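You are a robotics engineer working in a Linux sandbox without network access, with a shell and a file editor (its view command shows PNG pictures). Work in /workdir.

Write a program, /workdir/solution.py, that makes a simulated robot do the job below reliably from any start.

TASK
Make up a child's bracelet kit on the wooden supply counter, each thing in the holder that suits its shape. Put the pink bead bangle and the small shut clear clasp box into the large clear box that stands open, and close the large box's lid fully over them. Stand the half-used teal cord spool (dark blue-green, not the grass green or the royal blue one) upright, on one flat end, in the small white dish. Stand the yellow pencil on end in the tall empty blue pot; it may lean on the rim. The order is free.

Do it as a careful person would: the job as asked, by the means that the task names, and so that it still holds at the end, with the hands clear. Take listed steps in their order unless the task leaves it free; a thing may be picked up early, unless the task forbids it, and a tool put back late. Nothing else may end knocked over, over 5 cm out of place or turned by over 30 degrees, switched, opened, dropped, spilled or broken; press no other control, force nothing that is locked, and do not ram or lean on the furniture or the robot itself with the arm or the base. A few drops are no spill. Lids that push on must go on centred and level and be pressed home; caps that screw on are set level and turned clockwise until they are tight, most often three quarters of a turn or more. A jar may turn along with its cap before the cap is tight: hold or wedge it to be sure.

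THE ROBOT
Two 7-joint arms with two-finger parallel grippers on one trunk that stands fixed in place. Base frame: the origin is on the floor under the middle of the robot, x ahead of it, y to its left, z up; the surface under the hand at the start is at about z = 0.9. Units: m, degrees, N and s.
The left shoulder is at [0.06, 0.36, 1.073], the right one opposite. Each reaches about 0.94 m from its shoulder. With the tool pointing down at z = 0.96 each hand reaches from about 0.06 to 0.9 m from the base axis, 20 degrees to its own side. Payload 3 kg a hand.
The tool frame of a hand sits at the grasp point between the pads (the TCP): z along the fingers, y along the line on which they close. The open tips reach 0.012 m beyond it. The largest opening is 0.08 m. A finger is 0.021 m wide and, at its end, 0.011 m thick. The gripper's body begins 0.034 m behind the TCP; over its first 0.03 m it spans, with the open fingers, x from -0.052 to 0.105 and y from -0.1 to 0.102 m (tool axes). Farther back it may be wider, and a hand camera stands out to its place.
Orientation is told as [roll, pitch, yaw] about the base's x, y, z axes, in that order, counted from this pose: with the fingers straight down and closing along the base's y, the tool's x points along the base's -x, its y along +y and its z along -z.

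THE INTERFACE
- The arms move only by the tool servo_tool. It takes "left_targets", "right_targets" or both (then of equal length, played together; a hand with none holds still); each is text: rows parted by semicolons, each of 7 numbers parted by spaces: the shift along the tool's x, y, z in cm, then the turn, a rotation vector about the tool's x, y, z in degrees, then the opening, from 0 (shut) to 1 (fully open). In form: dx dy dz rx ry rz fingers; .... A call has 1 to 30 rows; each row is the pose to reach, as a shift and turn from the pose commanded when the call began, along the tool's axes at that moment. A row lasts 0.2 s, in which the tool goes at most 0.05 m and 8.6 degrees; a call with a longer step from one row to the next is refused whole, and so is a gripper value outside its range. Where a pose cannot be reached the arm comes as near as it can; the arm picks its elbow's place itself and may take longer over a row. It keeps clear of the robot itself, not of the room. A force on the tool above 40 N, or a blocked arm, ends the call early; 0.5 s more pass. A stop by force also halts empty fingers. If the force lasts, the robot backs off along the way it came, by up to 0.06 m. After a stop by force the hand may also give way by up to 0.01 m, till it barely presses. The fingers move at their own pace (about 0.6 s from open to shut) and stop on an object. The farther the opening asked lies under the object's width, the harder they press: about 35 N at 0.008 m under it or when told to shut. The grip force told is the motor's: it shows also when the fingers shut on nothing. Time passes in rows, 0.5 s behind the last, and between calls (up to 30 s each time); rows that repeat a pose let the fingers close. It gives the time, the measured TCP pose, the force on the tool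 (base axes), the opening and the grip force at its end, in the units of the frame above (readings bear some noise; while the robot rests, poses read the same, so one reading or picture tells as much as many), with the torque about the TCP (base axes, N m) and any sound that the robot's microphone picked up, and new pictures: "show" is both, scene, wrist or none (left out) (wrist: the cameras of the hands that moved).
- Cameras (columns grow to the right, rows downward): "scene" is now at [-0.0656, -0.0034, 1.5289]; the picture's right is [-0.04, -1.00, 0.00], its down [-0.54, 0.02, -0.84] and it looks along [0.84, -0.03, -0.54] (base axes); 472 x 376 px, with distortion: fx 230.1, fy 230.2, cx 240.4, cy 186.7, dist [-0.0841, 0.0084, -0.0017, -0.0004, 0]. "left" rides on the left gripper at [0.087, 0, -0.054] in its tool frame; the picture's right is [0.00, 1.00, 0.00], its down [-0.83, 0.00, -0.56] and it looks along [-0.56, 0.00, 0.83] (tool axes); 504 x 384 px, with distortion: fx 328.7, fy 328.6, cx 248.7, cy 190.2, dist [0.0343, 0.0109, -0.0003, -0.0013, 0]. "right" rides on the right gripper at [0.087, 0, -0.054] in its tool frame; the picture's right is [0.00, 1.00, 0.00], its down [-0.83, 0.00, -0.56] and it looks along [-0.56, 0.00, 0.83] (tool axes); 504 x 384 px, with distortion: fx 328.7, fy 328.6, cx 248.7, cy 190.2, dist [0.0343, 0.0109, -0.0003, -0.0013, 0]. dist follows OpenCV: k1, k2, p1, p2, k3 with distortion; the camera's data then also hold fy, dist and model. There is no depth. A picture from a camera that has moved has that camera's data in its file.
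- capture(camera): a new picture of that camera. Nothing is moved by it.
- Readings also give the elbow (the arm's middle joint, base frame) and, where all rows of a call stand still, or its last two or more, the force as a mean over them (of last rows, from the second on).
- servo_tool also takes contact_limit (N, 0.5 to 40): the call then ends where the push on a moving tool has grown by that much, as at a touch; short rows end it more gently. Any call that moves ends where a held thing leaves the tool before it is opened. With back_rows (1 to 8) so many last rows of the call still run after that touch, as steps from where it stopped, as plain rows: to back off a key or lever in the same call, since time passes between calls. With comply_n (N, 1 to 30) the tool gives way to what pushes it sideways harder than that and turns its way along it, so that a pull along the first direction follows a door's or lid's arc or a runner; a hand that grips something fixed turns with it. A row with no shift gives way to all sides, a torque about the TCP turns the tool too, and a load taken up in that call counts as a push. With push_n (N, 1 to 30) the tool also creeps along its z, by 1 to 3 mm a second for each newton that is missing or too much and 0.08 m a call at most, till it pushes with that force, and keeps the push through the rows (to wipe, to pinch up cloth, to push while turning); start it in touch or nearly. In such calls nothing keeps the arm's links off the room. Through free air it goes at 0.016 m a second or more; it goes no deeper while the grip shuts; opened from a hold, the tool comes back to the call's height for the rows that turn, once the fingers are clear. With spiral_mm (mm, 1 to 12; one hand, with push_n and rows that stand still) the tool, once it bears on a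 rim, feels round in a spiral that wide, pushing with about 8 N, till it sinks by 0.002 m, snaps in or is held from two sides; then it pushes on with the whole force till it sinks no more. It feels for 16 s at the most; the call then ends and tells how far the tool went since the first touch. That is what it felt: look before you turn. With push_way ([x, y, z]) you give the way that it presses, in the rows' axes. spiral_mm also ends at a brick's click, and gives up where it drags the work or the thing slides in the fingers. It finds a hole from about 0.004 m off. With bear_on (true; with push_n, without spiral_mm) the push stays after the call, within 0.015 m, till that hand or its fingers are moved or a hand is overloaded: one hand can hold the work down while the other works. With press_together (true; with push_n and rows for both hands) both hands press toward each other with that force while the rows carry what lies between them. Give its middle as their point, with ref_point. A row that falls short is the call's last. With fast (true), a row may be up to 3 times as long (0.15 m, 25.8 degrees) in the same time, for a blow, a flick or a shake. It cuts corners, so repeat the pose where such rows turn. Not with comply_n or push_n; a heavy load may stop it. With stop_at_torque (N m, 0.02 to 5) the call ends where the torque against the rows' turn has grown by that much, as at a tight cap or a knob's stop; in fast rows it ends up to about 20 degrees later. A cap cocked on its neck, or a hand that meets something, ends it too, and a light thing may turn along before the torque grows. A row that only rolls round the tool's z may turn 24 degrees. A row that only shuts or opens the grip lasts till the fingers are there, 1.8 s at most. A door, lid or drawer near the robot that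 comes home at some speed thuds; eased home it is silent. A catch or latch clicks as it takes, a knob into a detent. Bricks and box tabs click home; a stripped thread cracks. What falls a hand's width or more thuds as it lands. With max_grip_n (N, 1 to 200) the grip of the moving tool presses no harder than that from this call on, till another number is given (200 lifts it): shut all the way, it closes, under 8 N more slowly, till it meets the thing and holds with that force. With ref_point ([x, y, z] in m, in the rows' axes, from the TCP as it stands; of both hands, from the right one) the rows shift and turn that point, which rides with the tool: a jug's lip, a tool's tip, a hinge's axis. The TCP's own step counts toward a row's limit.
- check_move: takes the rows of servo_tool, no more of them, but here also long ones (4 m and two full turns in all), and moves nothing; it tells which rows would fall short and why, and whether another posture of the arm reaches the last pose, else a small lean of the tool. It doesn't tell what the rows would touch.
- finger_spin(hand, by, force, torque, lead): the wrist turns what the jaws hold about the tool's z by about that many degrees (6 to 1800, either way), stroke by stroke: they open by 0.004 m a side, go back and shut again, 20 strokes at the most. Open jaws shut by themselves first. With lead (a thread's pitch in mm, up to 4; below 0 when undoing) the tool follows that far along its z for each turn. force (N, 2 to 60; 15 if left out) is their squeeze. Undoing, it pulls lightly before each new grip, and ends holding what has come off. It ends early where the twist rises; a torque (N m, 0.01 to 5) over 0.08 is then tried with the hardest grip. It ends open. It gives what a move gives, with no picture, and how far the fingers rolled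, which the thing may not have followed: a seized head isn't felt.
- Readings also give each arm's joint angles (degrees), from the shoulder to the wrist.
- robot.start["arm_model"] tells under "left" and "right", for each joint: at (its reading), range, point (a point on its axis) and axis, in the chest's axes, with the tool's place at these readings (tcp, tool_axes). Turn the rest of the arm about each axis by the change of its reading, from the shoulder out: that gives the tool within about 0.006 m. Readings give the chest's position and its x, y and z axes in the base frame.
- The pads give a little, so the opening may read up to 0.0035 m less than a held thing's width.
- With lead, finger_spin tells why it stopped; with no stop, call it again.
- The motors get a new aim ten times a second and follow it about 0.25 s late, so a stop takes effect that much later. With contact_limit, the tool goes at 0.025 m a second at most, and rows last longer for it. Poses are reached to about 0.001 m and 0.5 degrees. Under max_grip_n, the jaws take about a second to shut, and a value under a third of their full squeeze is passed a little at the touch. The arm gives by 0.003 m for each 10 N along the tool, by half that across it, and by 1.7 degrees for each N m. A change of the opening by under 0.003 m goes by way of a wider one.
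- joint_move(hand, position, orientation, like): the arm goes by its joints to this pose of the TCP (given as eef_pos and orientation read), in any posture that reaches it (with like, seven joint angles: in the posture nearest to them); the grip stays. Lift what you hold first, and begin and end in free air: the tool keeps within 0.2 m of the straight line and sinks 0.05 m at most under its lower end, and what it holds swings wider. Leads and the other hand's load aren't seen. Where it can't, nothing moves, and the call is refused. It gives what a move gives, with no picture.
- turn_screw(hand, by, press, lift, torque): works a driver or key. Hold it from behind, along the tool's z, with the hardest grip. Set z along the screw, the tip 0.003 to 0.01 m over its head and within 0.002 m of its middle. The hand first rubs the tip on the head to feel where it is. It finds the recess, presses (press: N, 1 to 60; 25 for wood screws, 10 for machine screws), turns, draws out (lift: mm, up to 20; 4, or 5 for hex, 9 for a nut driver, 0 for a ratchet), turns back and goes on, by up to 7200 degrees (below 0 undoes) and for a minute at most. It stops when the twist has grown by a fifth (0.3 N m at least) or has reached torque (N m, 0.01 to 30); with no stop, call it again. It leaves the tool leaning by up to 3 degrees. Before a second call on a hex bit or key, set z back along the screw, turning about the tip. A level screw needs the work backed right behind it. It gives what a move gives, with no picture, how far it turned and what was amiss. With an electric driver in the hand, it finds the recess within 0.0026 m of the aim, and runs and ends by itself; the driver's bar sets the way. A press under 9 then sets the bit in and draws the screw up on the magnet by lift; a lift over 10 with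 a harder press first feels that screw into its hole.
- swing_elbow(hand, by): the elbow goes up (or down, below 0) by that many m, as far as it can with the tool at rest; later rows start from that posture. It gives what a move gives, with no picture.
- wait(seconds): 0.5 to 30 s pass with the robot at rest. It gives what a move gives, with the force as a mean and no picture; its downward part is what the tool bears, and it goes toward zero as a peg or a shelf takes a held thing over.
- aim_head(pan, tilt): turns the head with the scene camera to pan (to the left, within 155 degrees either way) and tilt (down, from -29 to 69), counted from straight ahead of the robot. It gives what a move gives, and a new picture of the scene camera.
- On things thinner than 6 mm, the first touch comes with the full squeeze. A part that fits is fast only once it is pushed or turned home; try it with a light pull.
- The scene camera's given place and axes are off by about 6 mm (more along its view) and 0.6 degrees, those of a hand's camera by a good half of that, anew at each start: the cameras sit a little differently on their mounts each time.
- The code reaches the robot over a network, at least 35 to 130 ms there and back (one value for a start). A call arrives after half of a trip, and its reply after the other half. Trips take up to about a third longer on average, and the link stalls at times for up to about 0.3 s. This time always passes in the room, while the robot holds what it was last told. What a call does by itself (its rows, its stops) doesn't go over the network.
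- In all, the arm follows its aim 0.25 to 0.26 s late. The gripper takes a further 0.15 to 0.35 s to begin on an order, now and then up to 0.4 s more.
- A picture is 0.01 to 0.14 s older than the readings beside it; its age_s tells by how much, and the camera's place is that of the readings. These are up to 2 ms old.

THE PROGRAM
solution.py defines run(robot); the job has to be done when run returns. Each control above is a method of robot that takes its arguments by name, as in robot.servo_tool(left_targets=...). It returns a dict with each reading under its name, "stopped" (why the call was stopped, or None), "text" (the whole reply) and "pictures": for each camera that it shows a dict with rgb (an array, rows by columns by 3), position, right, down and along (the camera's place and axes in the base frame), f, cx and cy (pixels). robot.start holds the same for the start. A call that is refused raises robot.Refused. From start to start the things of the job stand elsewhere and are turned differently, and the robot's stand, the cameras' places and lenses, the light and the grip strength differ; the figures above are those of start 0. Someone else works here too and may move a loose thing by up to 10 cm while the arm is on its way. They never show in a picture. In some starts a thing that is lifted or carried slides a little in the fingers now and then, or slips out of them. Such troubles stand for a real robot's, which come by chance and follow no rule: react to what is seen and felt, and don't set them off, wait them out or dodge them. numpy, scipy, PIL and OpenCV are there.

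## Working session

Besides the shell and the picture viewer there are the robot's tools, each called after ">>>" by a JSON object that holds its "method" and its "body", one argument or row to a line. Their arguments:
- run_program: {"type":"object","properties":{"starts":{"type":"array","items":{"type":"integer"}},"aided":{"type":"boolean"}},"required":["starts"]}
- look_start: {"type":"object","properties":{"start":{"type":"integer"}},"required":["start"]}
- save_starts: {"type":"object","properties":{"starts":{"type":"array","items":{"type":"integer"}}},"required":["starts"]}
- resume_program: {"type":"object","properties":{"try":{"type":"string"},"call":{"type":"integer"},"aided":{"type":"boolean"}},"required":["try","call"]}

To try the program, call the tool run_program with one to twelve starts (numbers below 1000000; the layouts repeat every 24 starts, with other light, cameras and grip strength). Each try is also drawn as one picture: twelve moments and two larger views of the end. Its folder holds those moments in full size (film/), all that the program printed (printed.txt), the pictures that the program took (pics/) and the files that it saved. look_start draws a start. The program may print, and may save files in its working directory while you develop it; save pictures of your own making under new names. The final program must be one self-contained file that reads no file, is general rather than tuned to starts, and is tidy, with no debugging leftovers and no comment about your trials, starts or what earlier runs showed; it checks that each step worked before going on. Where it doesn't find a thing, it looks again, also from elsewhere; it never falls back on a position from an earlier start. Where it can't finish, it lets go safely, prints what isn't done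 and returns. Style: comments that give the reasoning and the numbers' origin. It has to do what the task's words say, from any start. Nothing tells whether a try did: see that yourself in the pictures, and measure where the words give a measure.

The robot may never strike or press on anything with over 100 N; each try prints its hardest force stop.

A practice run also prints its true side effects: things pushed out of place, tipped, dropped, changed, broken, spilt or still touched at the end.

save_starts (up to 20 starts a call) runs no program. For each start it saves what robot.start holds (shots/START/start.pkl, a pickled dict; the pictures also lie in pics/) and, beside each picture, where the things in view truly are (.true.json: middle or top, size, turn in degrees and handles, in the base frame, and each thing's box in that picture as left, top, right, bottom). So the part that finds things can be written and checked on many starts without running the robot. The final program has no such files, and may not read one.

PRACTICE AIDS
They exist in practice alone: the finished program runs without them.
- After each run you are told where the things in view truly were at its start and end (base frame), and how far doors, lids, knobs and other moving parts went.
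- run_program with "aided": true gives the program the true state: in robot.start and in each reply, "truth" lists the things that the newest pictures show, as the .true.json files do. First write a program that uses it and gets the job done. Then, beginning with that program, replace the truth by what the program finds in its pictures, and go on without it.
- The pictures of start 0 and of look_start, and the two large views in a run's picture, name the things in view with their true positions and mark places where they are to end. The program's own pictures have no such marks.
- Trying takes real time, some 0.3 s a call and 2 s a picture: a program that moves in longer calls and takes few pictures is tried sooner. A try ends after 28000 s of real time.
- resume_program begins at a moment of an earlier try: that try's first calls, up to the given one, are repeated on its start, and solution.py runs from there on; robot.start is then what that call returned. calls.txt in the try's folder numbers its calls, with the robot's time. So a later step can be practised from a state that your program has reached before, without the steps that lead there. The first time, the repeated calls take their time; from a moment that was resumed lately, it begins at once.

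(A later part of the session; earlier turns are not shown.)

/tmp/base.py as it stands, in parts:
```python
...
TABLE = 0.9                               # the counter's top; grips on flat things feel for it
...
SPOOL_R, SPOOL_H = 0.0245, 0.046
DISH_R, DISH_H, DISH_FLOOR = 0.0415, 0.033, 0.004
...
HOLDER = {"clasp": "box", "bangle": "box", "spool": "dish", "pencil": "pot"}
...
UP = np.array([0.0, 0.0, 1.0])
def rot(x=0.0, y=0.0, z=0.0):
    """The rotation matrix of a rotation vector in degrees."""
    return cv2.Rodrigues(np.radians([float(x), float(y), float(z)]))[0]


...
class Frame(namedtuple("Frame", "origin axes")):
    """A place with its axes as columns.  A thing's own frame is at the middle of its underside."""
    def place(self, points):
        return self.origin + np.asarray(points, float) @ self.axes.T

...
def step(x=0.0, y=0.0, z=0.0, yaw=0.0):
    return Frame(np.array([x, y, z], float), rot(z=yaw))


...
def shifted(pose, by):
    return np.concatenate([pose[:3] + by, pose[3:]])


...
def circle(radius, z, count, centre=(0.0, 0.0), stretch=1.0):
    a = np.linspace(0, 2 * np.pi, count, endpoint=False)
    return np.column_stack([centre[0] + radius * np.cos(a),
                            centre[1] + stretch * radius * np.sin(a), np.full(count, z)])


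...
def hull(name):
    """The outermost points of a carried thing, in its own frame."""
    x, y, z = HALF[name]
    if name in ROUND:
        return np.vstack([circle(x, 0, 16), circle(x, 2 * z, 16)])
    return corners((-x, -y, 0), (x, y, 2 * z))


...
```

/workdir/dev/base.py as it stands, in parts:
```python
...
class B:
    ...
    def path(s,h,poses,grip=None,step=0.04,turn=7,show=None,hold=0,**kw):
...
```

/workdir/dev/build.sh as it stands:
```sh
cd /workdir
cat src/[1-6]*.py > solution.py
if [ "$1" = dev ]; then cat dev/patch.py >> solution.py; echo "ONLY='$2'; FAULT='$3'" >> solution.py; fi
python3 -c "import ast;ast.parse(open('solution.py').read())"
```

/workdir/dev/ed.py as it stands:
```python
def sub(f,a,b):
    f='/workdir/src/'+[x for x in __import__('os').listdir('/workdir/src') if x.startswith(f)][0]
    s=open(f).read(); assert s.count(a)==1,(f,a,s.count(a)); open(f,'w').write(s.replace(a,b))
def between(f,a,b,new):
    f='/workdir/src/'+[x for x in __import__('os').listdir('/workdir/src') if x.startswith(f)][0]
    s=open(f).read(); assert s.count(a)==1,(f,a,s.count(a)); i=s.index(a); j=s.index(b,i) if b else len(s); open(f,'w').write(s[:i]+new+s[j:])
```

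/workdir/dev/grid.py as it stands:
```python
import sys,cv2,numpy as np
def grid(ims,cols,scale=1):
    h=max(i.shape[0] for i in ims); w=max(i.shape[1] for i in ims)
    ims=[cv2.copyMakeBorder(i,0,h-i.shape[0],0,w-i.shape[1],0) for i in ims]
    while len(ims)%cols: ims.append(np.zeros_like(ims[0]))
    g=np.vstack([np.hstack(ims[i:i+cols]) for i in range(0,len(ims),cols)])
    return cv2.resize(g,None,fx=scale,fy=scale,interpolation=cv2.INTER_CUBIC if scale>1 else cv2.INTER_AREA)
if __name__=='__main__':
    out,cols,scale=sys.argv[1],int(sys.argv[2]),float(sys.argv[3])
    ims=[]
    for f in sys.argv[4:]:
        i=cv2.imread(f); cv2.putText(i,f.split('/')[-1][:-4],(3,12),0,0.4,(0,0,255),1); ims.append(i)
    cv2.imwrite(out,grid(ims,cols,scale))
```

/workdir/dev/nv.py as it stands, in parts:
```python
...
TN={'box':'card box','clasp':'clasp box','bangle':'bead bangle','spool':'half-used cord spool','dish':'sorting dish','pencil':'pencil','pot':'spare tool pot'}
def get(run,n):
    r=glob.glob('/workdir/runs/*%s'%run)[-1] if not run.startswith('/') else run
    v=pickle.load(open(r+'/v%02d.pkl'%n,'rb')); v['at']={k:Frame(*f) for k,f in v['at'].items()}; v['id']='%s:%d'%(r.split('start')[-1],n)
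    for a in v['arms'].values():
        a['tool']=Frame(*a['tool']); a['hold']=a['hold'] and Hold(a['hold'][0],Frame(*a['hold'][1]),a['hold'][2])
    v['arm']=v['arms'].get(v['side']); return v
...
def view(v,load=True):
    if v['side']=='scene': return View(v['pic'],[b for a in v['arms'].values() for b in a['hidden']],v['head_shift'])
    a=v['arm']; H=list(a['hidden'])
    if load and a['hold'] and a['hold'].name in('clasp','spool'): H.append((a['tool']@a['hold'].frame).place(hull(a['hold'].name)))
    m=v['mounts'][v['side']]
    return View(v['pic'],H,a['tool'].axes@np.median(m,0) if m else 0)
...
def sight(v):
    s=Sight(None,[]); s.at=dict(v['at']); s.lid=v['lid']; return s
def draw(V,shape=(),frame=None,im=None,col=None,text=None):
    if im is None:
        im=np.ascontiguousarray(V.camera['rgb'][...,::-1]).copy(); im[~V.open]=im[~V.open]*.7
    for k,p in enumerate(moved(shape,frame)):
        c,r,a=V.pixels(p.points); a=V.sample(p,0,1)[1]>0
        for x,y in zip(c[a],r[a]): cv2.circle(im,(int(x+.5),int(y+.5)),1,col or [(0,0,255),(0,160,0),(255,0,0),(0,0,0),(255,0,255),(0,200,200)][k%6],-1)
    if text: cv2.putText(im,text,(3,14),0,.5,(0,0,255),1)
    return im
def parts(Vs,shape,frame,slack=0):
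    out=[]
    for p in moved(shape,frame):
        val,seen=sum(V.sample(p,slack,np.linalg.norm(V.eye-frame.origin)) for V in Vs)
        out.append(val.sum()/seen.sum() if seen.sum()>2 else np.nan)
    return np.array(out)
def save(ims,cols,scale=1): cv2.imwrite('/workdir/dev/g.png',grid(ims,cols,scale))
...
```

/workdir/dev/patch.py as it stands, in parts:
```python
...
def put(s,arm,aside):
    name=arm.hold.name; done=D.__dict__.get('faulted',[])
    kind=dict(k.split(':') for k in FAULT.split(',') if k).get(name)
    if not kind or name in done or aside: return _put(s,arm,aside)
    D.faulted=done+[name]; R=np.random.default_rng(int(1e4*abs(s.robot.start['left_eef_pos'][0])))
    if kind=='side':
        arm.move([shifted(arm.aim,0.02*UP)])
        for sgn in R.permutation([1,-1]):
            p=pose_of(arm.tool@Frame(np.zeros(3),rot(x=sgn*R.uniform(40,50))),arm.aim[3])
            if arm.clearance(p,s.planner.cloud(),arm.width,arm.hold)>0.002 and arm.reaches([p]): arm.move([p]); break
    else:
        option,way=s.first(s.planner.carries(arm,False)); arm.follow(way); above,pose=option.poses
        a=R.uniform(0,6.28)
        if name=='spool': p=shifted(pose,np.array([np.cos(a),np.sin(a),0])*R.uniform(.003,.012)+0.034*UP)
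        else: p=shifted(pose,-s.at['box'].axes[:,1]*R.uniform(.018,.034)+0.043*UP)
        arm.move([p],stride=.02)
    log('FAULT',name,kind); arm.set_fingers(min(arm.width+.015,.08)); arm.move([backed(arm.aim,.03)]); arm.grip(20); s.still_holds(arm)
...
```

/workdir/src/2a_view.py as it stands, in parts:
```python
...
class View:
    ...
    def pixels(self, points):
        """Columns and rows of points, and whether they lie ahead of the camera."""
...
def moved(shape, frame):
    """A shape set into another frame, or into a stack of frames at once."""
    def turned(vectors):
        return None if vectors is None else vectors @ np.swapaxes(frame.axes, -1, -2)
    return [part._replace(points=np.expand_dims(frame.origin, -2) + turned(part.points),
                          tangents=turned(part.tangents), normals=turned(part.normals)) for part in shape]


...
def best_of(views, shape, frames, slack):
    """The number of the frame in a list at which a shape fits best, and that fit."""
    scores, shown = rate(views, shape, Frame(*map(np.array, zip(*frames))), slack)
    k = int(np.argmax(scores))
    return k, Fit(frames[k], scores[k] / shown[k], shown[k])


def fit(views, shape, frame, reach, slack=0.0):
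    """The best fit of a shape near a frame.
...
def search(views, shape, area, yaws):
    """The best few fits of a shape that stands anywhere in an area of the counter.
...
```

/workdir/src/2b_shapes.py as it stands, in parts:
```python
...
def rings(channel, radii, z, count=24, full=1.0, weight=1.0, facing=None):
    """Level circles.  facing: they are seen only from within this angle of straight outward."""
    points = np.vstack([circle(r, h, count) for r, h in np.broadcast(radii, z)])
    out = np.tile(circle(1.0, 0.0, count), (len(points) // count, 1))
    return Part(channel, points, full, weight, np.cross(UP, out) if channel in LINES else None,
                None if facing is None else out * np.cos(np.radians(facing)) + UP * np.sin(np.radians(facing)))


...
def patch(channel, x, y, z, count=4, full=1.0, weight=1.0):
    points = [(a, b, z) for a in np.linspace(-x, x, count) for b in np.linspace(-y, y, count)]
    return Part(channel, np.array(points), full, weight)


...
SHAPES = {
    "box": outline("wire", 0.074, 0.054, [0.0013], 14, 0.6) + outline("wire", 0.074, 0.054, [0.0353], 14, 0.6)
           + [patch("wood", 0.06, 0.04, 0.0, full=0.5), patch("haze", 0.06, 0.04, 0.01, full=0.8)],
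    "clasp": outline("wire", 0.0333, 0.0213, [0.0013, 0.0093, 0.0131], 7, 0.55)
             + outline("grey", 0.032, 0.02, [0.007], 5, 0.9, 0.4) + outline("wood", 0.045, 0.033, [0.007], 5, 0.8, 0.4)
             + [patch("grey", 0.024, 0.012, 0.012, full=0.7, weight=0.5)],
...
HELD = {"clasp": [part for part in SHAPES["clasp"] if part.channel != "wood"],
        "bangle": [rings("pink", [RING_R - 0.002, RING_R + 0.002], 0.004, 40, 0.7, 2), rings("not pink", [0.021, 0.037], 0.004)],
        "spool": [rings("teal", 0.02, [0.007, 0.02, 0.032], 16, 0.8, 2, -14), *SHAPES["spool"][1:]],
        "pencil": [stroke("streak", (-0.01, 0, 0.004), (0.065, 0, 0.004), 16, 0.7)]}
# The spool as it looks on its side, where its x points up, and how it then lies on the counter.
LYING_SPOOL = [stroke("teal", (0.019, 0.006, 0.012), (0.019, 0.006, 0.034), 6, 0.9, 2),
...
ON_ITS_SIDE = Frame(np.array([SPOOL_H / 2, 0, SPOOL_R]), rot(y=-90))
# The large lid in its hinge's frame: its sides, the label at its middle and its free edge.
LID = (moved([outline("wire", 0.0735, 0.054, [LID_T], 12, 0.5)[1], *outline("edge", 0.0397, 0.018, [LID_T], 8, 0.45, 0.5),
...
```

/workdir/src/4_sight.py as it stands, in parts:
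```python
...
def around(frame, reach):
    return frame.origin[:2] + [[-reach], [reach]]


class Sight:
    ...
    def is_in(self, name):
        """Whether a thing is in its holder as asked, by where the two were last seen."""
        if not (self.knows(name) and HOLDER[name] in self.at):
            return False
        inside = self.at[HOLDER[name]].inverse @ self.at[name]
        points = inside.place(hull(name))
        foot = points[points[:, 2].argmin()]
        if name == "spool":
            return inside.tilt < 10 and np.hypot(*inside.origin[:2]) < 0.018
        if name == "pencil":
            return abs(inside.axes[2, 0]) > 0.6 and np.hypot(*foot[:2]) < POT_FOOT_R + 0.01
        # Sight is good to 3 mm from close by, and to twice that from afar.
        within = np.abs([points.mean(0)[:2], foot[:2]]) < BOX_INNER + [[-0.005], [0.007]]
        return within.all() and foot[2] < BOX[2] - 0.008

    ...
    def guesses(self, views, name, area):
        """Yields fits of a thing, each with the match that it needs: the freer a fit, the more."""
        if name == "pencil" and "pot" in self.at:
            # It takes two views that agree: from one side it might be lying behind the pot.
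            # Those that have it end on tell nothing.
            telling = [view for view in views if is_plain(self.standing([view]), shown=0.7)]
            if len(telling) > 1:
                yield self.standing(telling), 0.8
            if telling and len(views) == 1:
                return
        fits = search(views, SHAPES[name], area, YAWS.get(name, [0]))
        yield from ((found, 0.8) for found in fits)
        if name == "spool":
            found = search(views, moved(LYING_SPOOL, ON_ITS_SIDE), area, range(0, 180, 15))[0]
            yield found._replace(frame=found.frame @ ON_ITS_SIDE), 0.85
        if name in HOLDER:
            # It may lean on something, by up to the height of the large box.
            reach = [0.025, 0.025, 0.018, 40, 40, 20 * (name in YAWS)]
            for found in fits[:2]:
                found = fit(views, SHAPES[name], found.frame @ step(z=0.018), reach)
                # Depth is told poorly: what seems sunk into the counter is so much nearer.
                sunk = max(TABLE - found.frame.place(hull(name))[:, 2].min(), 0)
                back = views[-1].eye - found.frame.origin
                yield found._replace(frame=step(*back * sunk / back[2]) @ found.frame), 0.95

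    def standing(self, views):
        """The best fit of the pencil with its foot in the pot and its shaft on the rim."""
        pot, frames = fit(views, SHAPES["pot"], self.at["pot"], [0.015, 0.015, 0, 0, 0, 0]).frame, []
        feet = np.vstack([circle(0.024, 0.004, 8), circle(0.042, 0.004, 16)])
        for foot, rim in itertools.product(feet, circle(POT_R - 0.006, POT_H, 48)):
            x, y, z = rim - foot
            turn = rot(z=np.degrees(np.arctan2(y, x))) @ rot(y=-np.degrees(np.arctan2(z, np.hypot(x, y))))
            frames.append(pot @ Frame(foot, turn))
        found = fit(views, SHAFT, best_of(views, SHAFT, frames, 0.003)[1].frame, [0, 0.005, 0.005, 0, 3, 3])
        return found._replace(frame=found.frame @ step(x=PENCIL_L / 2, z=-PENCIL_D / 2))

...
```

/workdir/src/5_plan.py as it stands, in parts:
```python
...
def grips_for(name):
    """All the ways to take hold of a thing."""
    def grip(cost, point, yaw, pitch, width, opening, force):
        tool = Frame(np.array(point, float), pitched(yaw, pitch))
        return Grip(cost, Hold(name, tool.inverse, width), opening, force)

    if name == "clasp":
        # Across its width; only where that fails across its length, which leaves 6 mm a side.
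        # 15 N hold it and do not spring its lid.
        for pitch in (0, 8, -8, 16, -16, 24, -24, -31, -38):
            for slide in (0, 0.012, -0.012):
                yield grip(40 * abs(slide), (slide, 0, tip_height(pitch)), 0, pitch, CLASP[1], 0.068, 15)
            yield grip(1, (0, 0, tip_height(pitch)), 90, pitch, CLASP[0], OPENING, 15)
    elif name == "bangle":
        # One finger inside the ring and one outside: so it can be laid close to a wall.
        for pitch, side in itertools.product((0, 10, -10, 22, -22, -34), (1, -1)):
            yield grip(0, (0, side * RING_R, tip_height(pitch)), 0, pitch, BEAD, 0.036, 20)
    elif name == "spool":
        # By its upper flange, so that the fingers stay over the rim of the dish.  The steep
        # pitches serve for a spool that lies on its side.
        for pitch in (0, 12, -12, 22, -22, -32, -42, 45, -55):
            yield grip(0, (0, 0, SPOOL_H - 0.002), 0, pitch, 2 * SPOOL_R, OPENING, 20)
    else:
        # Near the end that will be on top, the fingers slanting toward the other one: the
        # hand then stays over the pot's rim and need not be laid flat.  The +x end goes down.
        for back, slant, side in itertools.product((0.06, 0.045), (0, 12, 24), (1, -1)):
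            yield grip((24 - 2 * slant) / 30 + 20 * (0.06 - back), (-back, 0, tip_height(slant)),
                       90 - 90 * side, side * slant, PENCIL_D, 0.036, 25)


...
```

```bash
cd /workdir; python3 - <<'E'
import sys; sys.path.insert(0,'dev')
from ed import *
sub('5','''        # pitches serve for a spool that lies on its side.
        for pitch in (0, 12, -12, 22, -22, -32, -42, 45, -55):''','''        # pitches serve for a spool on its side: they keep the camera off the counter both there and upright.
        for pitch in (0, 12, -12, 22, -22, -32, -42, 38, -66):''')
between('2b','# The spool as it looks on its side','# The large lid in','''# The cord of a tipped spool, whichever way it points.
CORD = [patch("teal", 0.008, 0.008, 0.035), rings("grey", 0.022, 0.04, full=0.2, weight=0.5)]
''')
between('4','''        if name == "spool":
            found = search(views, moved(LYING''','''            # It may lean on something''','''        if name == "spool":
            yield self.tipped(views, area), 0.85
        elif name in HOLDER:
''')
sub('4','''    def standing(self, views):''','''    def tipped(self, views, area):
        """The best fit of the spool as it lies on its side or leans in the dish."""
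        cord = search(views, CORD, area, [0])[0].frame.place(0.035 * UP)
        floor = TABLE + DISH_FLOOR * ("dish" in self.at and np.hypot(*(cord - self.at["dish"].origin)[:2]) < DISH_R)

        def seated(middle, turn):
            """One camera does not tell the depth, but the spool has to touch what it lies on."""
            height, back = floor - ((hull("spool") - SPOOL_H / 2 * UP) @ turn[2]).min(), views[-1].eye - middle
            return Frame(middle + back * (height - middle[2]) / back[2], turn) @ step(z=-SPOOL_H / 2)

        turns = [rot(z=yaw) @ rot(y=tilt) for yaw in range(0, 360, 15) for tilt in range(20, 91, 10)]
        frames = [seated(middle, turn) for middle in [cord, *circle(0.007, 0, 6) + cord] for turn in turns]
        found = fit(views, HELD["spool"], best_of(views, HELD["spool"], frames, 0.004)[1].frame, [0.006, 0.006, 0.006, 9, 9, 0])
        return found._replace(frame=seated(found.frame.place(SPOOL_H / 2 * UP), found.frame.axes))

    def standing(self, views):''')
E
cat > /tmp/s2.py <<'E'
import sys; sys.path.insert(0,'/workdir/dev')
from nv import *
ims=[]
for run,n in (('029_start135',11),('028_start134',11),('028_start137',11),('029_start138',11),('029_start139',15),('029_start136',12)):
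    v=get(run,n); S=sight(v); V=view(v); t=v['T'][TN['spool']]; t0=time.time()
    f=S.tipped([V],around(S.at['spool'],.13))
    print(run,'%.2f(%.2f)'%f[1:],(1000*(f.frame.place(SPOOL_H/2*UP)-t['centre'])).round(),'tilt %.0f/%d'%(f.frame.tilt,t['tilt']),parts([V],HELD['spool'],f.frame),'%.1f s'%(time.time()-t0))
    im=draw(V,HELD['spool'],f.frame); c,r,_=V.pixels(np.array([t['centre']])); c,r=int(c[0]),int(r[0])
    ims.append(cv2.resize(cv2.getRectSubPix(im,(130,130),(c,r)),None,fx=2.5,fy=2.5))
save(ims,3)
E
OMP_NUM_THREADS=1 python3 /tmp/s2.py
```

```text
029_start135 1.09(0.94) [-4.  1.  2.] tilt 83/90 [0.776 0.997 0.499 0.582 0.539] 0.4 s
028_start134 0.98(0.94) [-14.  -3.  -7.] tilt 85/52 [0.912 1.    0.538 0.428 0.704] 0.3 s
028_start137 0.87(0.95) [-19.   3.   9.] tilt 63/0 [0.453 1.    0.771 0.819 0.31 ] 0.4 s
029_start138 0.48(0.94) [-24.  -1.   3.] tilt 85/0 [0.184 0.681 0.259 0.384 0.376] 0.3 s
029_start139 0.77(0.92) [-7. -1.  4.] tilt 11/0 [0.6   1.    0.12  0.143 0.565] 0.3 s
029_start136 0.70(0.95) [-18.  -3.   9.] tilt 67/0 [0.468 1.    0.283 0.555 0.125] 0.3 s
```

View /workdir/dev/g.png

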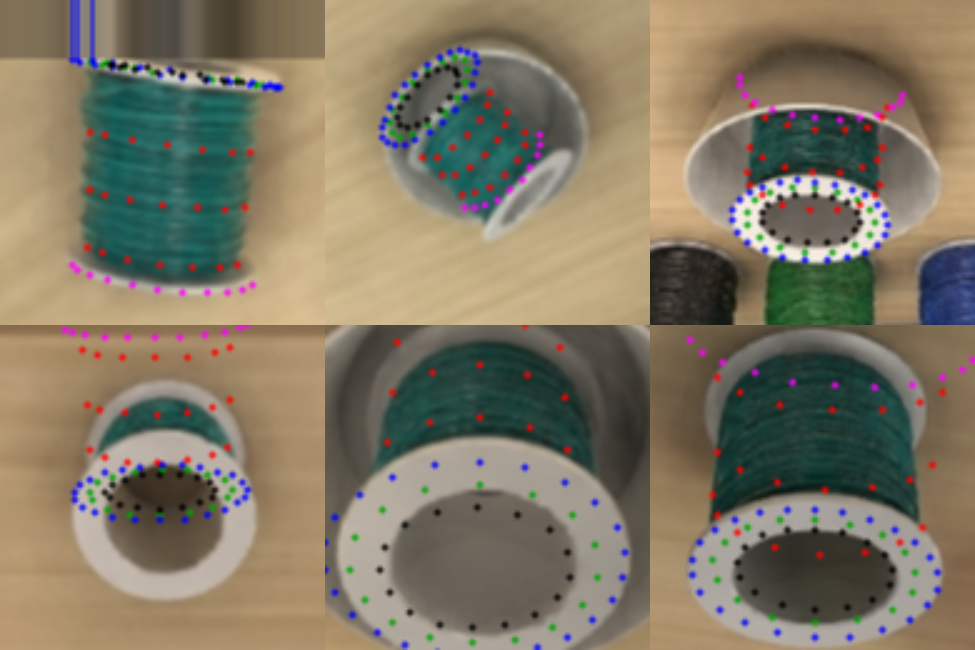

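```bash
cd /workdir; python3 - <<'E'
import sys; sys.path.insert(0,'dev')
from ed import *
between('4','''        turns = [rot(z=yaw) @ rot(y=tilt)''','''    def standing''','''        def best_toward(yaw):
            frames = [seated(middle, rot(z=yaw + turn) @ rot(y=tilt)) for middle in [cord, *circle(0.008, 0, 8) + cord]
                      for turn in (-15, 0, 15) for tilt in range(20, 91, 10)]
            return fit(views, HELD["spool"], best_of(views, HELD["spool"], frames, 0.003)[1].frame, [0.006, 0.006, 0.006, 12, 12, 0])

        found = max(map(best_toward, range(0, 360, 45)), key=lambda found: found.match)
        return found._replace(frame=seated(found.frame.place(SPOOL_H / 2 * UP), found.frame.axes))

''')
E
OMP_NUM_THREADS=1 python3 /tmp/s2.py
```

```text
029_start135 0.98(0.94) [-4.  0.  0.] tilt 88/90 [0.821 0.757 0.645 0.628 0.549] 1.6 s
028_start134 0.98(0.94) [-14.  -3.  -7.] tilt 85/52 [0.928 1.    0.529 0.387 0.722] 1.5 s
028_start137 0.86(0.95) [-20.   3.   9.] tilt 63/0 [0.453 1.    0.861 0.775 0.324] 1.5 s
029_start138 0.99(0.78) [-2. -2.  3.] tilt 9/0 [0.753 1.    0.738 0.674   nan] 1.5 s
029_start139 0.85(0.92) [-6. -2.  3.] tilt 8/0 [0.6   1.    0.383 0.423 0.565] 1.5 s
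029_start136 0.93(0.93) [-4. -2.  3.] tilt 8/0 [0.855 1.    0.54  0.558 0.506] 1.4 s
```

View /workdir/dev/g.png

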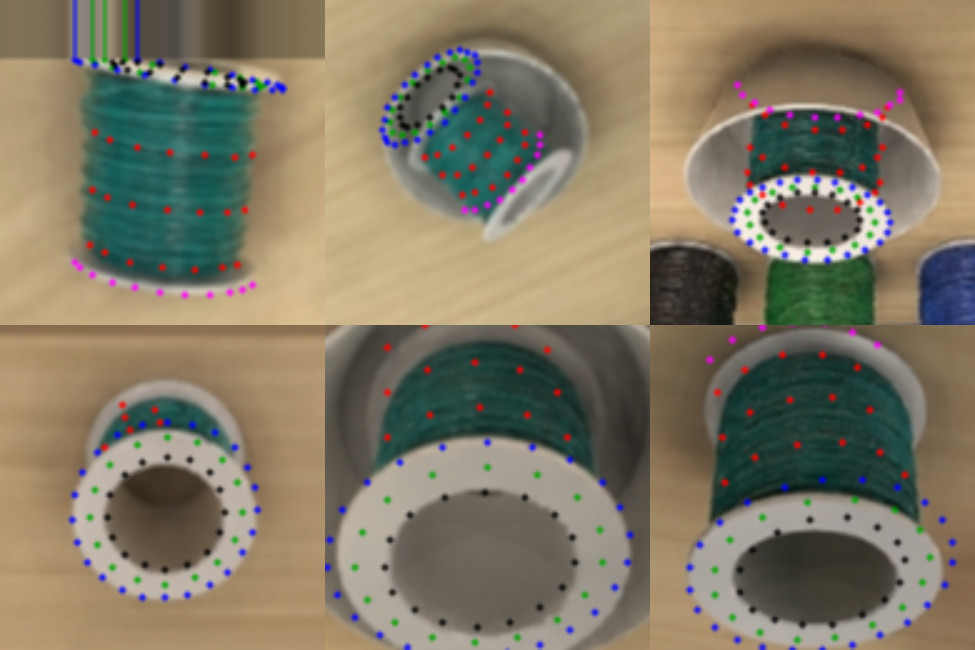

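```bash
cd /workdir; cat > /tmp/s3.py <<'E'
import sys; sys.path.insert(0,'/workdir/dev')
from nv import *
v=get('028_start134',11); S=sight(v); V=view(v); t=v['T'][TN['spool']]; print(t)
print(search([V],CORD,around(S.at['spool'],.13),[0])[0])
out=[]
for yaw in range(0,360,30):
    f=fit([V],HELD['spool'],Frame(np.array(t['centre']),rot(z=yaw)@rot(y=52))@step(z=-SPOOL_H/2),[.003,.003,.003,15,5,0]); out.append((f.match,yaw,f))
for m,y,f in sorted(out,key=lambda o:-o[0])[:3]: print(round(m,2),y,parts([V],HELD['spool'],f.frame))
E
OMP_NUM_THREADS=1 python3 /tmp/s3.py
```

```text
{'name': 'half-used cord spool', 'centre': [0.811, 0.026, 0.937], 'size': [0.049, 0.049, 0.046], 'yaw': -66.0, 'tilt': 52, 'foot_top_z': [0.9, 0.974]}
Fit(frame=Frame(origin=array([0.792, 0.031, 0.9  ]), axes=array([[1., 0., 0.],
       [0., 1., 0.],
       [0., 0., 1.]])), match=np.float32(1.1903012), shown=np.float32(0.9733515))
1.03 30 [0.975 1.    0.7   0.433 0.654]
0.9 60 [0.857 0.881 0.491 0.494 0.467]
0.9 0 [0.809 0.984 0.458 0.375 0.715]
```

```bash
cd /workdir; python3 - <<'E'
import sys; sys.path.insert(0,'dev')
from ed import *
between('2b','# The cord of a tipped spool','# The large lid in','''# A tipped spool: its cord, whichever way that points, and all of it, with cord up to both flanges.
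CORD = [rings("teal", [0.006, 0.012, 0.017], 0.035, 12)]
TIPPED = [rings("teal", 0.02, z, 16, 0.8, facing=-20) for z in (0.006, 0.023, 0.038)] + SHAPES["spool"][1:]
''')
sub('4','''fit(views, HELD["spool"], best_of(views, HELD["spool"], frames, 0.003)[1].frame, [0.006, 0.006, 0.006, 12, 12, 0])''','''fit(views, TIPPED, best_of(views, TIPPED, frames, 0.003)[1].frame, [0.006, 0.006, 0.006, 12, 12, 0])''')
E
sed -i "s/HELD\['spool'\]/TIPPED/g" /tmp/s2.py /tmp/s3.py; OMP_NUM_THREADS=1 python3 /tmp/s2.py;  OMP_NUM_THREADS=1 python3 /tmp/s3.py | tail -6
```

```text
029_start135 1.02(0.94) [-4.  2.  0.] tilt 88/90 [0.571 0.857 0.866 0.857 0.681 0.644 0.64 ] 1.7 s
028_start134 0.99(0.95) [-4. -5. -2.] tilt 69/52 [0.587 0.753 0.875 0.997 0.591 0.499 0.382] 1.6 s
028_start137 0.87(0.82) [-7. -2. 10.] tilt 41/0 [  nan   nan 1.    0.562 0.374 0.199   nan] 1.8 s
029_start138 1.02(0.65) [-5.  4.  4.] tilt 11/0 [  nan   nan   nan 1.    0.527 0.512   nan] 1.6 s
029_start139 0.75(0.68) [-10.   5.   9.] tilt 29/0 [  nan   nan 0.5   0.873 0.072 0.012   nan] 1.6 s
029_start136 1.01(0.91) [-3. -1.  3.] tilt 8/0 [1.    1.    0.975 0.938 0.413 0.453 0.875] 1.5 s
Fit(frame=Frame(origin=array([0.806, 0.03 , 0.9  ]), axes=array([[1., 0., 0.],
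       [0., 1., 0.],
       [0., 0., 1.]])), match=np.float32(1.0), shown=np.float32(0.9733515))
1.04 30 [0.96  1.    1.    0.996 0.64  0.476 0.636]
0.91 60 [0.857 0.979 0.982 0.793 0.415 0.335 0.616]
0.9 0 [0.75  0.783 0.75  0.995 0.453 0.372 0.7  ]
```

```bash
cd /workdir; python3 - <<'E'
import sys; sys.path.insert(0,'dev')
from ed import *
between('2b','# A tipped spool: its cord','# The large lid in','''# A tipped spool: its cord, whichever way that points, and all of it, from its middle.
CORD = [rings("teal", [0.006, 0.012, 0.017], 0.035, 12)]
TIPPED = moved([rings("teal", 0.02, z, 16, 0.8, facing=-20) for z in (0.006, 0.023, 0.038)] + SHAPES["spool"][1:],
               step(z=-SPOOL_H / 2))
''')
between('4','''        def seated(middle, turn):''','''    def standing''','''        def seated(middle, turn):
            """One camera does not tell the depth, but the spool has to touch what it lies on."""
            height, back = floor - ((hull("spool") - SPOOL_H / 2 * UP) @ turn[2]).min(), views[-1].eye - middle
            return Frame(middle + back * (height - middle[2]) / back[2], turn)

        def refined(frame):
            for _ in range(2):
                found = fit(views, TIPPED, frame, [0.005, 0.005, 0.005, 15, 15, 0])
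                frame = seated(*found.frame)
            return found._replace(frame=frame @ step(z=-SPOOL_H / 2))

        # The dish's rim can pass for a flange: each direction gets a try of its own.
        tries = [[seated(middle, rot(z=yaw + turn) @ rot(y=tilt)) for middle in [cord, *circle(0.008, 0, 8) + cord]
                  for turn in (-15, 0, 15) for tilt in range(20, 91, 10)] for yaw in range(0, 360, 45)]
        return max((refined(best_of(views, TIPPED, frames, 0.003)[1].frame) for frames in tries), key=lambda f: f.match * f.shown)

''')
E
sed -i "s/TIPPED,f.frame/TIPPED,f.frame@step(z=SPOOL_H\/2)/g" /tmp/s2.py; OMP_NUM_THREADS=1 python3 /tmp/s2.py; python3 - <<'E'
s=open('/workdir/dev/patch.py').read()
s=s.replace("R.uniform(.003,.012)+0.034*UP","R.uniform(.012,.02)+0.034*UP").replace("rot(x=sgn*R.uniform(40,50))","rot(x=sgn*R.uniform(55,65))").replace("shifted(arm.aim,0.02*UP)])\n        for","shifted(arm.aim,0.045*UP)])\n        for")
open('/workdir/dev/patch.py','w').write(s)
E
sh dev/build.sh dev spool spool:side
```

```text
029_start135 1.05(0.94) [-4.  2.  2.] tilt 84/90 [0.639 0.857 0.826 0.987 0.55  0.573 0.595] 2.6 s
028_start134 1.03(0.94) [-3.  1.  1.] tilt 50/52 [0.96  1.    0.892 0.977 0.708 0.403 0.612] 2.4 s
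028_start137 0.95(0.91) [6. 3. 7.] tilt 22/0 [1.    1.    1.    0.64  0.405 0.499 0.764] 3.2 s
029_start138 1.06(0.67) [-5. -1.  2.] tilt 6/0 [  nan   nan   nan 1.    0.605 0.645   nan] 2.7 s
029_start139 0.75(0.88) [-6. -4.  5.] tilt 13/0 [0.345 1.    0.667 0.938 0.262 0.128   nan] 2.6 s
029_start136 1.15(0.92) [-0.  0.  0.] tilt 1/0 [0.802 1.    0.975 1.    0.859 0.912 0.925] 2.8 s
```

>>> {"method": "run_program", "body": {
  "starts": [135,140,141,142],
  "aided": true
}}

```text
start 135: the program ran to its end; ended at 183 s after 80 calls; force stops 0; side effects: spool half tipped; picture: runs/030_start135/film.png
truly, at the start (base frame, m): bead bangle middle [0.512, -0.414, 0.904], turned 53.0 degrees; card box middle [0.648, -0.232, 0.918], turned -131.0 degrees; clasp box middle [0.802, -0.538, 0.904], turned 29.0 degrees; card box lid middle [0.7, -0.277, 0.991], turned to 100.1 degrees (shut 0.0, open 170.0); half-used cord spool middle [0.622, -0.013, 0.923], turned 6.0 degrees; sorting dish middle [0.896, -0.007, 0.916], turned -101.0 degrees; pencil middle [0.533, 0.013, 0.904], turned 102.0 degrees; spare tool pot middle [0.723, 0.239, 0.955], turned -176.0 degrees; bead jar lid middle [0.85, 0.16, 0.994], turned -90.0 degrees; bead jar middle [0.85, 0.16, 0.949], turned -90.0 degrees; bead tub middle [0.875, 0.275, 0.92], turned -90.0 degrees; spray bottle trigger middle [0.864, -0.354, 1.125], turned to -0.0 degrees (shut 0.0, open 20.0)
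truly, at the end (base frame, m): bead bangle middle [0.512, -0.414, 0.904], turned 53.0 degrees; card box middle [0.648, -0.232, 0.918], turned -131.0 degrees; clasp box middle [0.802, -0.538, 0.904], turned 29.0 degrees; card box lid middle [0.7, -0.277, 0.991], turned to 100.1 degrees (shut 0.0, open 170.0); half-used cord spool middle [0.812, -0.216, 0.925], turned 119.0 degrees; sorting dish middle [0.896, -0.007, 0.916], turned -101.0 degrees; pencil middle [0.533, 0.013, 0.904], turned 102.0 degrees; spare tool pot middle [0.723, 0.239, 0.955], turned -176.0 degrees
truly, parts that move: card box lid turns from 0 (shut) to 170 (open) degrees: 100.1 at the start, 100.1 to 100.1 on the way, 100.1 at the end; spray bottle trigger turns from 0 (shut) to 20 (open) degrees: -0 at the start, -0 to -0 on the way, -0 at the end; clasp box lid turns from 0 (shut) to 170 (open) degrees: -0 at the start, -0 to -0 on the way, -0 at the end; top supply unit drawer slides from 0 (shut) to 475 (open) mm: 0 at the start, 0 to 0 on the way, 0 at the end; second supply unit drawer slides from 0 (shut) to 475 (open) mm: 0 at the start, 0 to 0 on the way, 0 at the end; pendant press lever turns from 0 (shut) to 17 (open) degrees: -0 at the start, -0 to -0 on the way, -0 at the end; dial turns from 0 (shut) to 355 (open) degrees: 0 at the start, 0 to 0 on the way, 0 at the end; press link turns from 0 (shut) to 14 (open) degrees: -0 at the start, -0 to -0 on the way, -0 at the end
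The spool slipped out of the fingers.
Not done: the spool does not stand in the dish.

start 140: the program ran to its end; ended at 117 s after 61 calls; force stops 0; side effects: none; picture: runs/030_start140/film.png
truly, at the start (base frame, m): bead bangle middle [0.503, -0.242, 0.904], turned -96.0 degrees; card box middle [0.524, -0.046, 0.918], turned 47.0 degrees; clasp box middle [0.734, -0.369, 0.904], turned -72.0 degrees; card box lid middle [0.474, 0.0, 0.991], turned to 100.1 degrees (shut 0.0, open 170.0); half-used cord spool middle [0.665, 0.072, 0.923], turned 95.0 degrees; sorting dish middle [0.725, -0.039, 0.916], turned 115.0 degrees; pencil middle [0.456, 0.18, 0.904], turned -90.0 degrees; spare tool pot middle [0.531, 0.368, 0.955], turned -154.0 degrees; bead jar lid middle [0.8, 0.26, 0.994], turned -90.0 degrees; spray bottle trigger middle [0.814, -0.254, 1.125], turned to -0.0 degrees (shut 0.0, open 20.0); bead jar middle [0.8, 0.26, 0.949], turned -90.0 degrees; bead tub middle [0.825, 0.375, 0.92], turned -90.0 degrees; spray bottle middle [0.82, -0.29, 1.035], turned -80.0 degrees; clasp box lid middle [0.733, -0.369, 0.912], turned to -0.0 degrees (shut 0.0, open 170.0)
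truly, at the end (base frame, m): bead bangle middle [0.503, -0.242, 0.904], turned -96.0 degrees; card box middle [0.524, -0.046, 0.918], turned 47.0 degrees; clasp box middle [0.734, -0.369, 0.904], turned -72.0 degrees; card box lid middle [0.474, 0.0, 0.991], turned to 100.1 degrees (shut 0.0, open 170.0); half-used cord spool middle [0.726, -0.039, 0.927], turned 112.0 degrees; sorting dish middle [0.725, -0.039, 0.916], turned 115.0 degrees; pencil middle [0.456, 0.18, 0.904], turned -90.0 degrees; spare tool pot middle [0.531, 0.368, 0.955], turned -154.0 degrees; microfibre cloth middle [0.557, -0.532, 0.903]
truly, parts that move: card box lid turns from 0 (shut) to 170 (open) degrees: 100.1 at the start, 100.1 to 100.1 on the way, 100.1 at the end; spray bottle trigger turns from 0 (shut) to 20 (open) degrees: -0 at the start, -0 to -0 on the way, -0 at the end; clasp box lid turns from 0 (shut) to 170 (open) degrees: -0 at the start, -0 to -0 on the way, -0 at the end; top supply unit drawer slides from 0 (shut) to 475 (open) mm: 0 at the start, 0 to 0 on the way, 0 at the end; second supply unit drawer slides from 0 (shut) to 475 (open) mm: 0 at the start, 0 to 0 on the way, 0 at the end
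The spool slipped out of the fingers.
The kit is made up.

start 141: the program ran to its end; ended at 114 s after 59 calls; force stops 0; side effects: none; picture: runs/030_start141/film.png
truly, at the start (base frame, m): bead bangle middle [0.514, -0.272, 0.904], turned 49.0 degrees; card box middle [0.72, -0.118, 0.918], turned 98.0 degrees; clasp box middle [0.641, -0.295, 0.904], turned -24.0 degrees; card box lid middle [0.652, -0.128, 0.991], turned to 100.1 degrees (shut 0.0, open 170.0); half-used cord spool middle [0.84, 0.025, 0.923], turned 94.0 degrees; sorting dish middle [0.733, 0.166, 0.916], turned 18.0 degrees; pencil middle [0.533, 0.049, 0.904], turned -55.0 degrees; spare tool pot middle [0.624, 0.319, 0.955], turned -16.0 degrees; clasp box lid middle [0.641, -0.296, 0.912], turned to -0.0 degrees (shut 0.0, open 170.0)
truly, at the end (base frame, m): bead bangle middle [0.514, -0.272, 0.904], turned 49.0 degrees; card box middle [0.72, -0.118, 0.918], turned 98.0 degrees; clasp box middle [0.641, -0.295, 0.904], turned -24.0 degrees; card box lid middle [0.652, -0.128, 0.991], turned to 100.1 degrees (shut 0.0, open 170.0); half-used cord spool middle [0.736, 0.167, 0.927], turned 144.0 degrees; sorting dish middle [0.733, 0.166, 0.916], turned 18.0 degrees; pencil middle [0.533, 0.049, 0.904], turned -55.0 degrees; spare tool pot middle [0.624, 0.319, 0.955], turned -16.0 degrees
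truly, parts that move: card box lid turns from 0 (shut) to 170 (open) degrees: 100.1 at the start, 100.1 to 100.1 on the way, 100.1 at the end; clasp box lid turns from 0 (shut) to 170 (open) degrees: -0 at the start, -0 to -0 on the way, -0 at the end; spray bottle trigger turns from 0 (shut) to 20 (open) degrees: -0 at the start, -0 to -0 on the way, -0 at the end; top supply unit drawer slides from 0 (shut) to 475 (open) mm: 0 at the start, 0 to 0 on the way, 0 at the end; second supply unit drawer slides from 0 (shut) to 475 (open) mm: 0 at the start, 0 to 0 on the way, 0 at the end
The spool slipped out of the fingers.
The kit is made up.

start 142: the program ran to its end; ended at 349 s after 225 calls; force stops 0; side effects: spool half tipped; picture: runs/030_start142/film.png
truly, at the start (base frame, m): bead bangle middle [0.63, -0.411, 0.904], turned 66.0 degrees; card box middle [0.659, -0.238, 0.918], turned -53.0 degrees; clasp box middle [0.76, -0.53, 0.904], turned -79.0 degrees; card box lid middle [0.714, -0.197, 0.991], turned to 100.1 degrees (shut 0.0, open 170.0); half-used cord spool middle [0.52, -0.096, 0.923], turned 106.0 degrees; sorting dish middle [0.84, 0.009, 0.916], turned 80.0 degrees; pencil middle [0.518, 0.066, 0.904], turned -105.0 degrees; spare tool pot middle [0.562, 0.281, 0.955], turned -96.0 degrees; spray bottle trigger middle [0.814, -0.304, 1.125], turned to -0.0 degrees (shut 0.0, open 20.0); spray bottle middle [0.82, -0.34, 1.035], turned -80.0 degrees; bead jar lid middle [0.8, 0.21, 0.994], turned -90.0 degrees
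truly, at the end (base frame, m): bead bangle middle [0.63, -0.411, 0.904], turned 66.0 degrees; card box middle [0.659, -0.238, 0.918], turned -53.0 degrees; clasp box middle [0.76, -0.53, 0.904], turned -79.0 degrees; card box lid middle [0.714, -0.197, 0.991], turned to 100.1 degrees (shut 0.0, open 170.0); half-used cord spool middle [0.486, -0.132, 0.925], turned 161.0 degrees; sorting dish middle [0.84, 0.009, 0.916], turned 80.0 degrees; pencil middle [0.518, 0.066, 0.904], turned -105.0 degrees; spare tool pot middle [0.562, 0.281, 0.955], turned -96.0 degrees; microfibre cloth middle [0.557, -0.582, 0.903]
truly, parts that move: card box lid turns from 0 (shut) to 170 (open) degrees: 100.1 at the start, 100.1 to 100.1 on the way, 100.1 at the end; spray bottle trigger turns from 0 (shut) to 20 (open) degrees: -0 at the start, -0 to -0 on the way, -0 at the end; clasp box lid turns from 0 (shut) to 170 (open) degrees: -0 at the start, -0 to -0 on the way, -0 at the end; top supply unit drawer slides from 0 (shut) to 475 (open) mm: 0 at the start, 0 to 0 on the way, 0 at the end; second supply unit drawer slides from 0 (shut) to 475 (open) mm: 0 at the start, 0 to 0 on the way, 0 at the end
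The spool slipped out of the fingers.
Not done: the spool does not stand in the dish.
```

```bash
cd /workdir; for s in 135 140 141 142; do echo == $s; sed -n '/FAULT/,$p' runs/030_start$s/log.txt | grep -v "track -> v[0-9]* spool True  err\|dish True\|seek\|read_hold" | cut -c1-150 | head -22; done
```

```text
== 135
 36  73   FAULT spool side
 40  83   still_holds -> SLIP at [  0.673  -0.043   1.035 159.902  27.733 -62.614] 
 43  87     find -> v12 spool False 0.28(0.55) LOST 
 43  87    track -> v12 spool False  LOST 
 46  91     find -> v13 spool False 0.11(0.89) 0.45(0.55) 0.44(0.55) 0.41(0.55) 0.16(0.92) 0.16(0.90) 0.15(0.92) LOST 
 46  91    track -> v13 spool False  LOST 
 46  91     find -> v13 spool False 0.10(0.90) 0.20(0.88) 0.14(0.97) 0.14(0.93) 0.12(0.97) LOST 
 46  91    track -> v13 spool False  LOST 
 49 103     find -> v14 spool False 0.10(0.92) 0.44(0.55) LOST 
 49 103    track -> v14 spool False  LOST 
 49 103     find -> v14 spool False 0.08(0.96) 0.15(0.94) 0.15(0.94) 0.12(0.97) 0.11(0.97) LOST cpu 6
 49 103    track -> v14 spool False  LOST cpu 6
 49 103   survey 
 66 133     find -> v22 box True 0.94(1.01) err 0 -4 °0 tilt 0/0 
 66 133     find -> v22 pot True 1.06(1.01) err 1 -1 °0 tilt 0/0 
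 66 133     find -> v22 clasp True 0.89(1.00) err -1 -3 °-2 tilt 0/0 
 66 133     find -> v22 bangle True 1.10(1.00) err 0 -1 °0 tilt 0/0 
 66 133     find -> v22 spool False 0.62(0.99) 0.57(0.99) 0.46(1.00) 0.45(0.99) 0.80(0.98) LOST 
 66 133     find -> v22 pencil True 0.17(0.97) 0.51(0.69) 1.07(1.01) err 1 -1 °0 tilt 0/0 
 66 133    chart -> lid 100 head [18.322 11.112  0.   ] 1.08(0.95) jar [0.847 0.157] bottle [ 0.873 -0.39 ] lamp [ 0.94  -0.768] cpu 18
 69 154     find -> v23 spool True 0.25(0.94) 0.80(0.94) 0.64(0.94) 0.56(0.94) 0.56(0.94) 0.47(0.94) 0.88(0.94) !! err 61 769 °0 tilt 50/90 
 69 154    track -> v23 spool True  !! err 61 769 °0 tilt 50/90 
== 140
 31  65   FAULT spool side
 35  75   still_holds -> SLIP at [ 0.664  0.046  1.04  -0.053 57.296  0.062] 
 40  79     find -> v11 spool True 0.22(0.92) 1.15(0.92) err -0 0 °0 tilt 0/0 
 41  79   choose -> spool right  [  0.68    0.033   0.944 -60.      0.      0.   ] 
 43  84   track -> v12 spool True 1.12(0.82) err -1 -0 °0 tilt 0/0 
 45  85   track -> v13 spool True 1.13(0.92) err -1 1 °0 tilt 0/0 
 47  90    feel -> False left 0.3 mm 
 49  95   take -> True w 0.0485 
 54 100   land [  0.724  -0.038   0.948 -60.      0.      0.   ] 
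 56 107    feel -> True left 4.0 mm 
 60 112    track -> v15 spool True 1.10(0.87) err -1 1 °0 tilt 0/0 
 60 112   land -> True 
 61 117  END cpu 27
== 141
 29  64   FAULT spool side
 33  74   still_holds -> SLIP at [  0.827   0.028   1.051 -14.721  -5.682 -21.254] 
 38  77    track -> v11 spool True 1.17(0.94) err -3 1 °0 tilt 0/0 
 39  77   choose -> spool left  [  0.837   0.025   0.944 -15.     -5.694 -21.25 ] 
 41  80   track -> v12 spool True 1.15(0.93) err -1 1 °0 tilt 0/0 
 43  82   track -> v13 spool True 1.10(0.93) err -2 1 °0 tilt 0/0 
 45  86    feel -> False left 0.3 mm 
 47  92   take -> True w 0.0478 
 52  97   land [  0.733   0.165   0.948  36.     12.931 -17.798] 
 54 105    feel -> True left 4.6 mm 
 58 110    track -> v15 spool True 1.11(0.93) err 0 -1 °0 tilt 0/0 
 58 110   land -> True 
 59 114  END cpu 26
== 142
 32  66   FAULT spool side
 36  74   still_holds -> SLIP at [  0.505  -0.075   1.04    3.27  -51.071 -28.439] 
 39  78     find -> v11 spool True 0.48(0.89) 0.62(0.90) 1.05(0.94) err 2 -1 °0 tilt 90/90 
 40  78   choose -> spool left  [   0.496   -0.113    0.925 -112.131  -22.247    9.147] 
 42  87    find -> v12 spool False 0.70(0.96) 0.56(0.94) 0.67(0.96) LOST 
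 42  87   track -> v12 spool False  LOST 
 44  92    find -> v13 spool False 0.69(0.96) 0.55(0.94) 0.68(0.97) LOST 
 44  92   track -> v13 spool False  LOST 
 49  99    track -> v14 spool True 0.86(0.95) err -1 1 °0 tilt 90/90 
 50  99   choose -> spool left  [   0.493   -0.112    0.925 -112.131  -22.247    9.147] 
 52 102    find -> v15 spool False 0.68(0.96) 0.53(0.94) 0.66(0.96) LOST 
 52 102   track -> v15 spool False  LOST 
 54 106    find -> v16 spool False 0.68(0.96) 0.51(0.94) 0.66(0.96) LOST 
 54 106   track -> v16 spool False  LOST 
 59 113    track -> v17 spool True 0.86(0.95) err -1 1 °0 tilt 90/90 
 60 113   choose -> spool left  [   0.493   -0.112    0.925 -112.131  -22.247    9.147] 
 62 116    find -> v18 spool False 0.70(0.96) 0.57(0.94) 0.65(0.96) LOST 
 62 116   track -> v18 spool False  LOST 
 64 121    find -> v19 spool False 0.70(0.96) 0.58(0.94) 0.68(0.97) LOST 
 64 121   track -> v19 spool False  LOST 
 69 127    track -> v20 spool True 0.86(0.95) err -1 1 °0 tilt 90/90 
 70 127   choose -> spool left  [   0.492   -0.112    0.927 -112.131  -22.247    9.147] 
```

```bash
cd /workdir; cat > /tmp/s2.py <<'E'
import sys; sys.path.insert(0,'/workdir/dev')
from nv import *
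ims=[]
for run,n in eval(sys.argv[1]):
    v=get(run,n); S=sight(v); V=view(v); t=v['T'][TN['spool']]; t0=time.time()
    f=S.tipped([V],around(S.at['spool'],.13))
    print(run,n,'%.2f(%.2f)'%f[1:],(1000*(f.frame.place(SPOOL_H/2*UP)-t['centre'])).round(),'tilt %.0f/%d'%(f.frame.tilt,t['tilt']),parts([V],TIPPED,f.frame@step(z=SPOOL_H/2)),'%.1f s'%(time.time()-t0))
    ims.append(draw(V,TIPPED,f.frame@step(z=SPOOL_H/2),text=v['id']))
save(ims,2)
E
OMP_NUM_THREADS=1 python3 /tmp/s2.py "[('030_start142',11),('030_start142',12),('030_start142',14),('030_start135',23)]"; sed -n '/v23 spool/,$p' runs/030_start135/log.txt | cut -c1-150 | head
```

```text
030_start142 11 1.05(0.94) [ 2. -1. -0.] tilt 90/90 [0.848 0.857 0.834 0.881 0.654 0.832 0.509] 4.0 s
030_start142 12 0.67(0.96) [ -6. -14.   2.] tilt 84/90 [0.528 0.229 0.25  0.432 0.238 0.368 0.404] 3.5 s
030_start142 14 1.06(0.93) [-2. -1. -0.] tilt 89/90 [0.844 1.    1.    0.8   0.707 0.517 0.843] 3.5 s
030_start135 23 0.88(0.94) [ 61. 769.   8.] tilt 50/90 [0.857 0.994 0.709 0.434 0.52  0.375 0.74 ] 3.0 s
 69 154     find -> v23 spool True 0.25(0.94) 0.80(0.94) 0.64(0.94) 0.56(0.94) 0.56(0.94) 0.47(0.94) 0.88(0.94) !! err 61 769 °0 tilt 50/90 
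 69 154    track -> v23 spool True  !! err 61 769 °0 tilt 50/90 
 70 154   choose -> spool left  [  0.869   0.569   0.947 -99.072  -6.279 -23.538] 
 72 163    find -> v24 spool False 0.54(0.55) 0.60(0.87) 0.64(0.73) 0.51(0.82) 0.26(0.92) 0.99(0.68) LOST 
 72 163   track -> v24 spool False  LOST 
 74 167    find -> v25 spool False 0.53(0.55) 0.59(0.87) 0.49(0.74) 0.32(0.89) 0.25(0.92) 0.97(0.70) LOST 
 74 167   track -> v25 spool False  LOST 
 74 167   seek spool
 79 175     find -> v26 spool True 0.26(0.92) 0.74(0.94) 0.63(0.94) 0.61(0.94) 0.42(0.94) 0.93(0.95) !! err 195 838 °0 tilt 79/90 
 79 175    track -> v26 spool True  !! err 195 838 °0 tilt 79/90 
```

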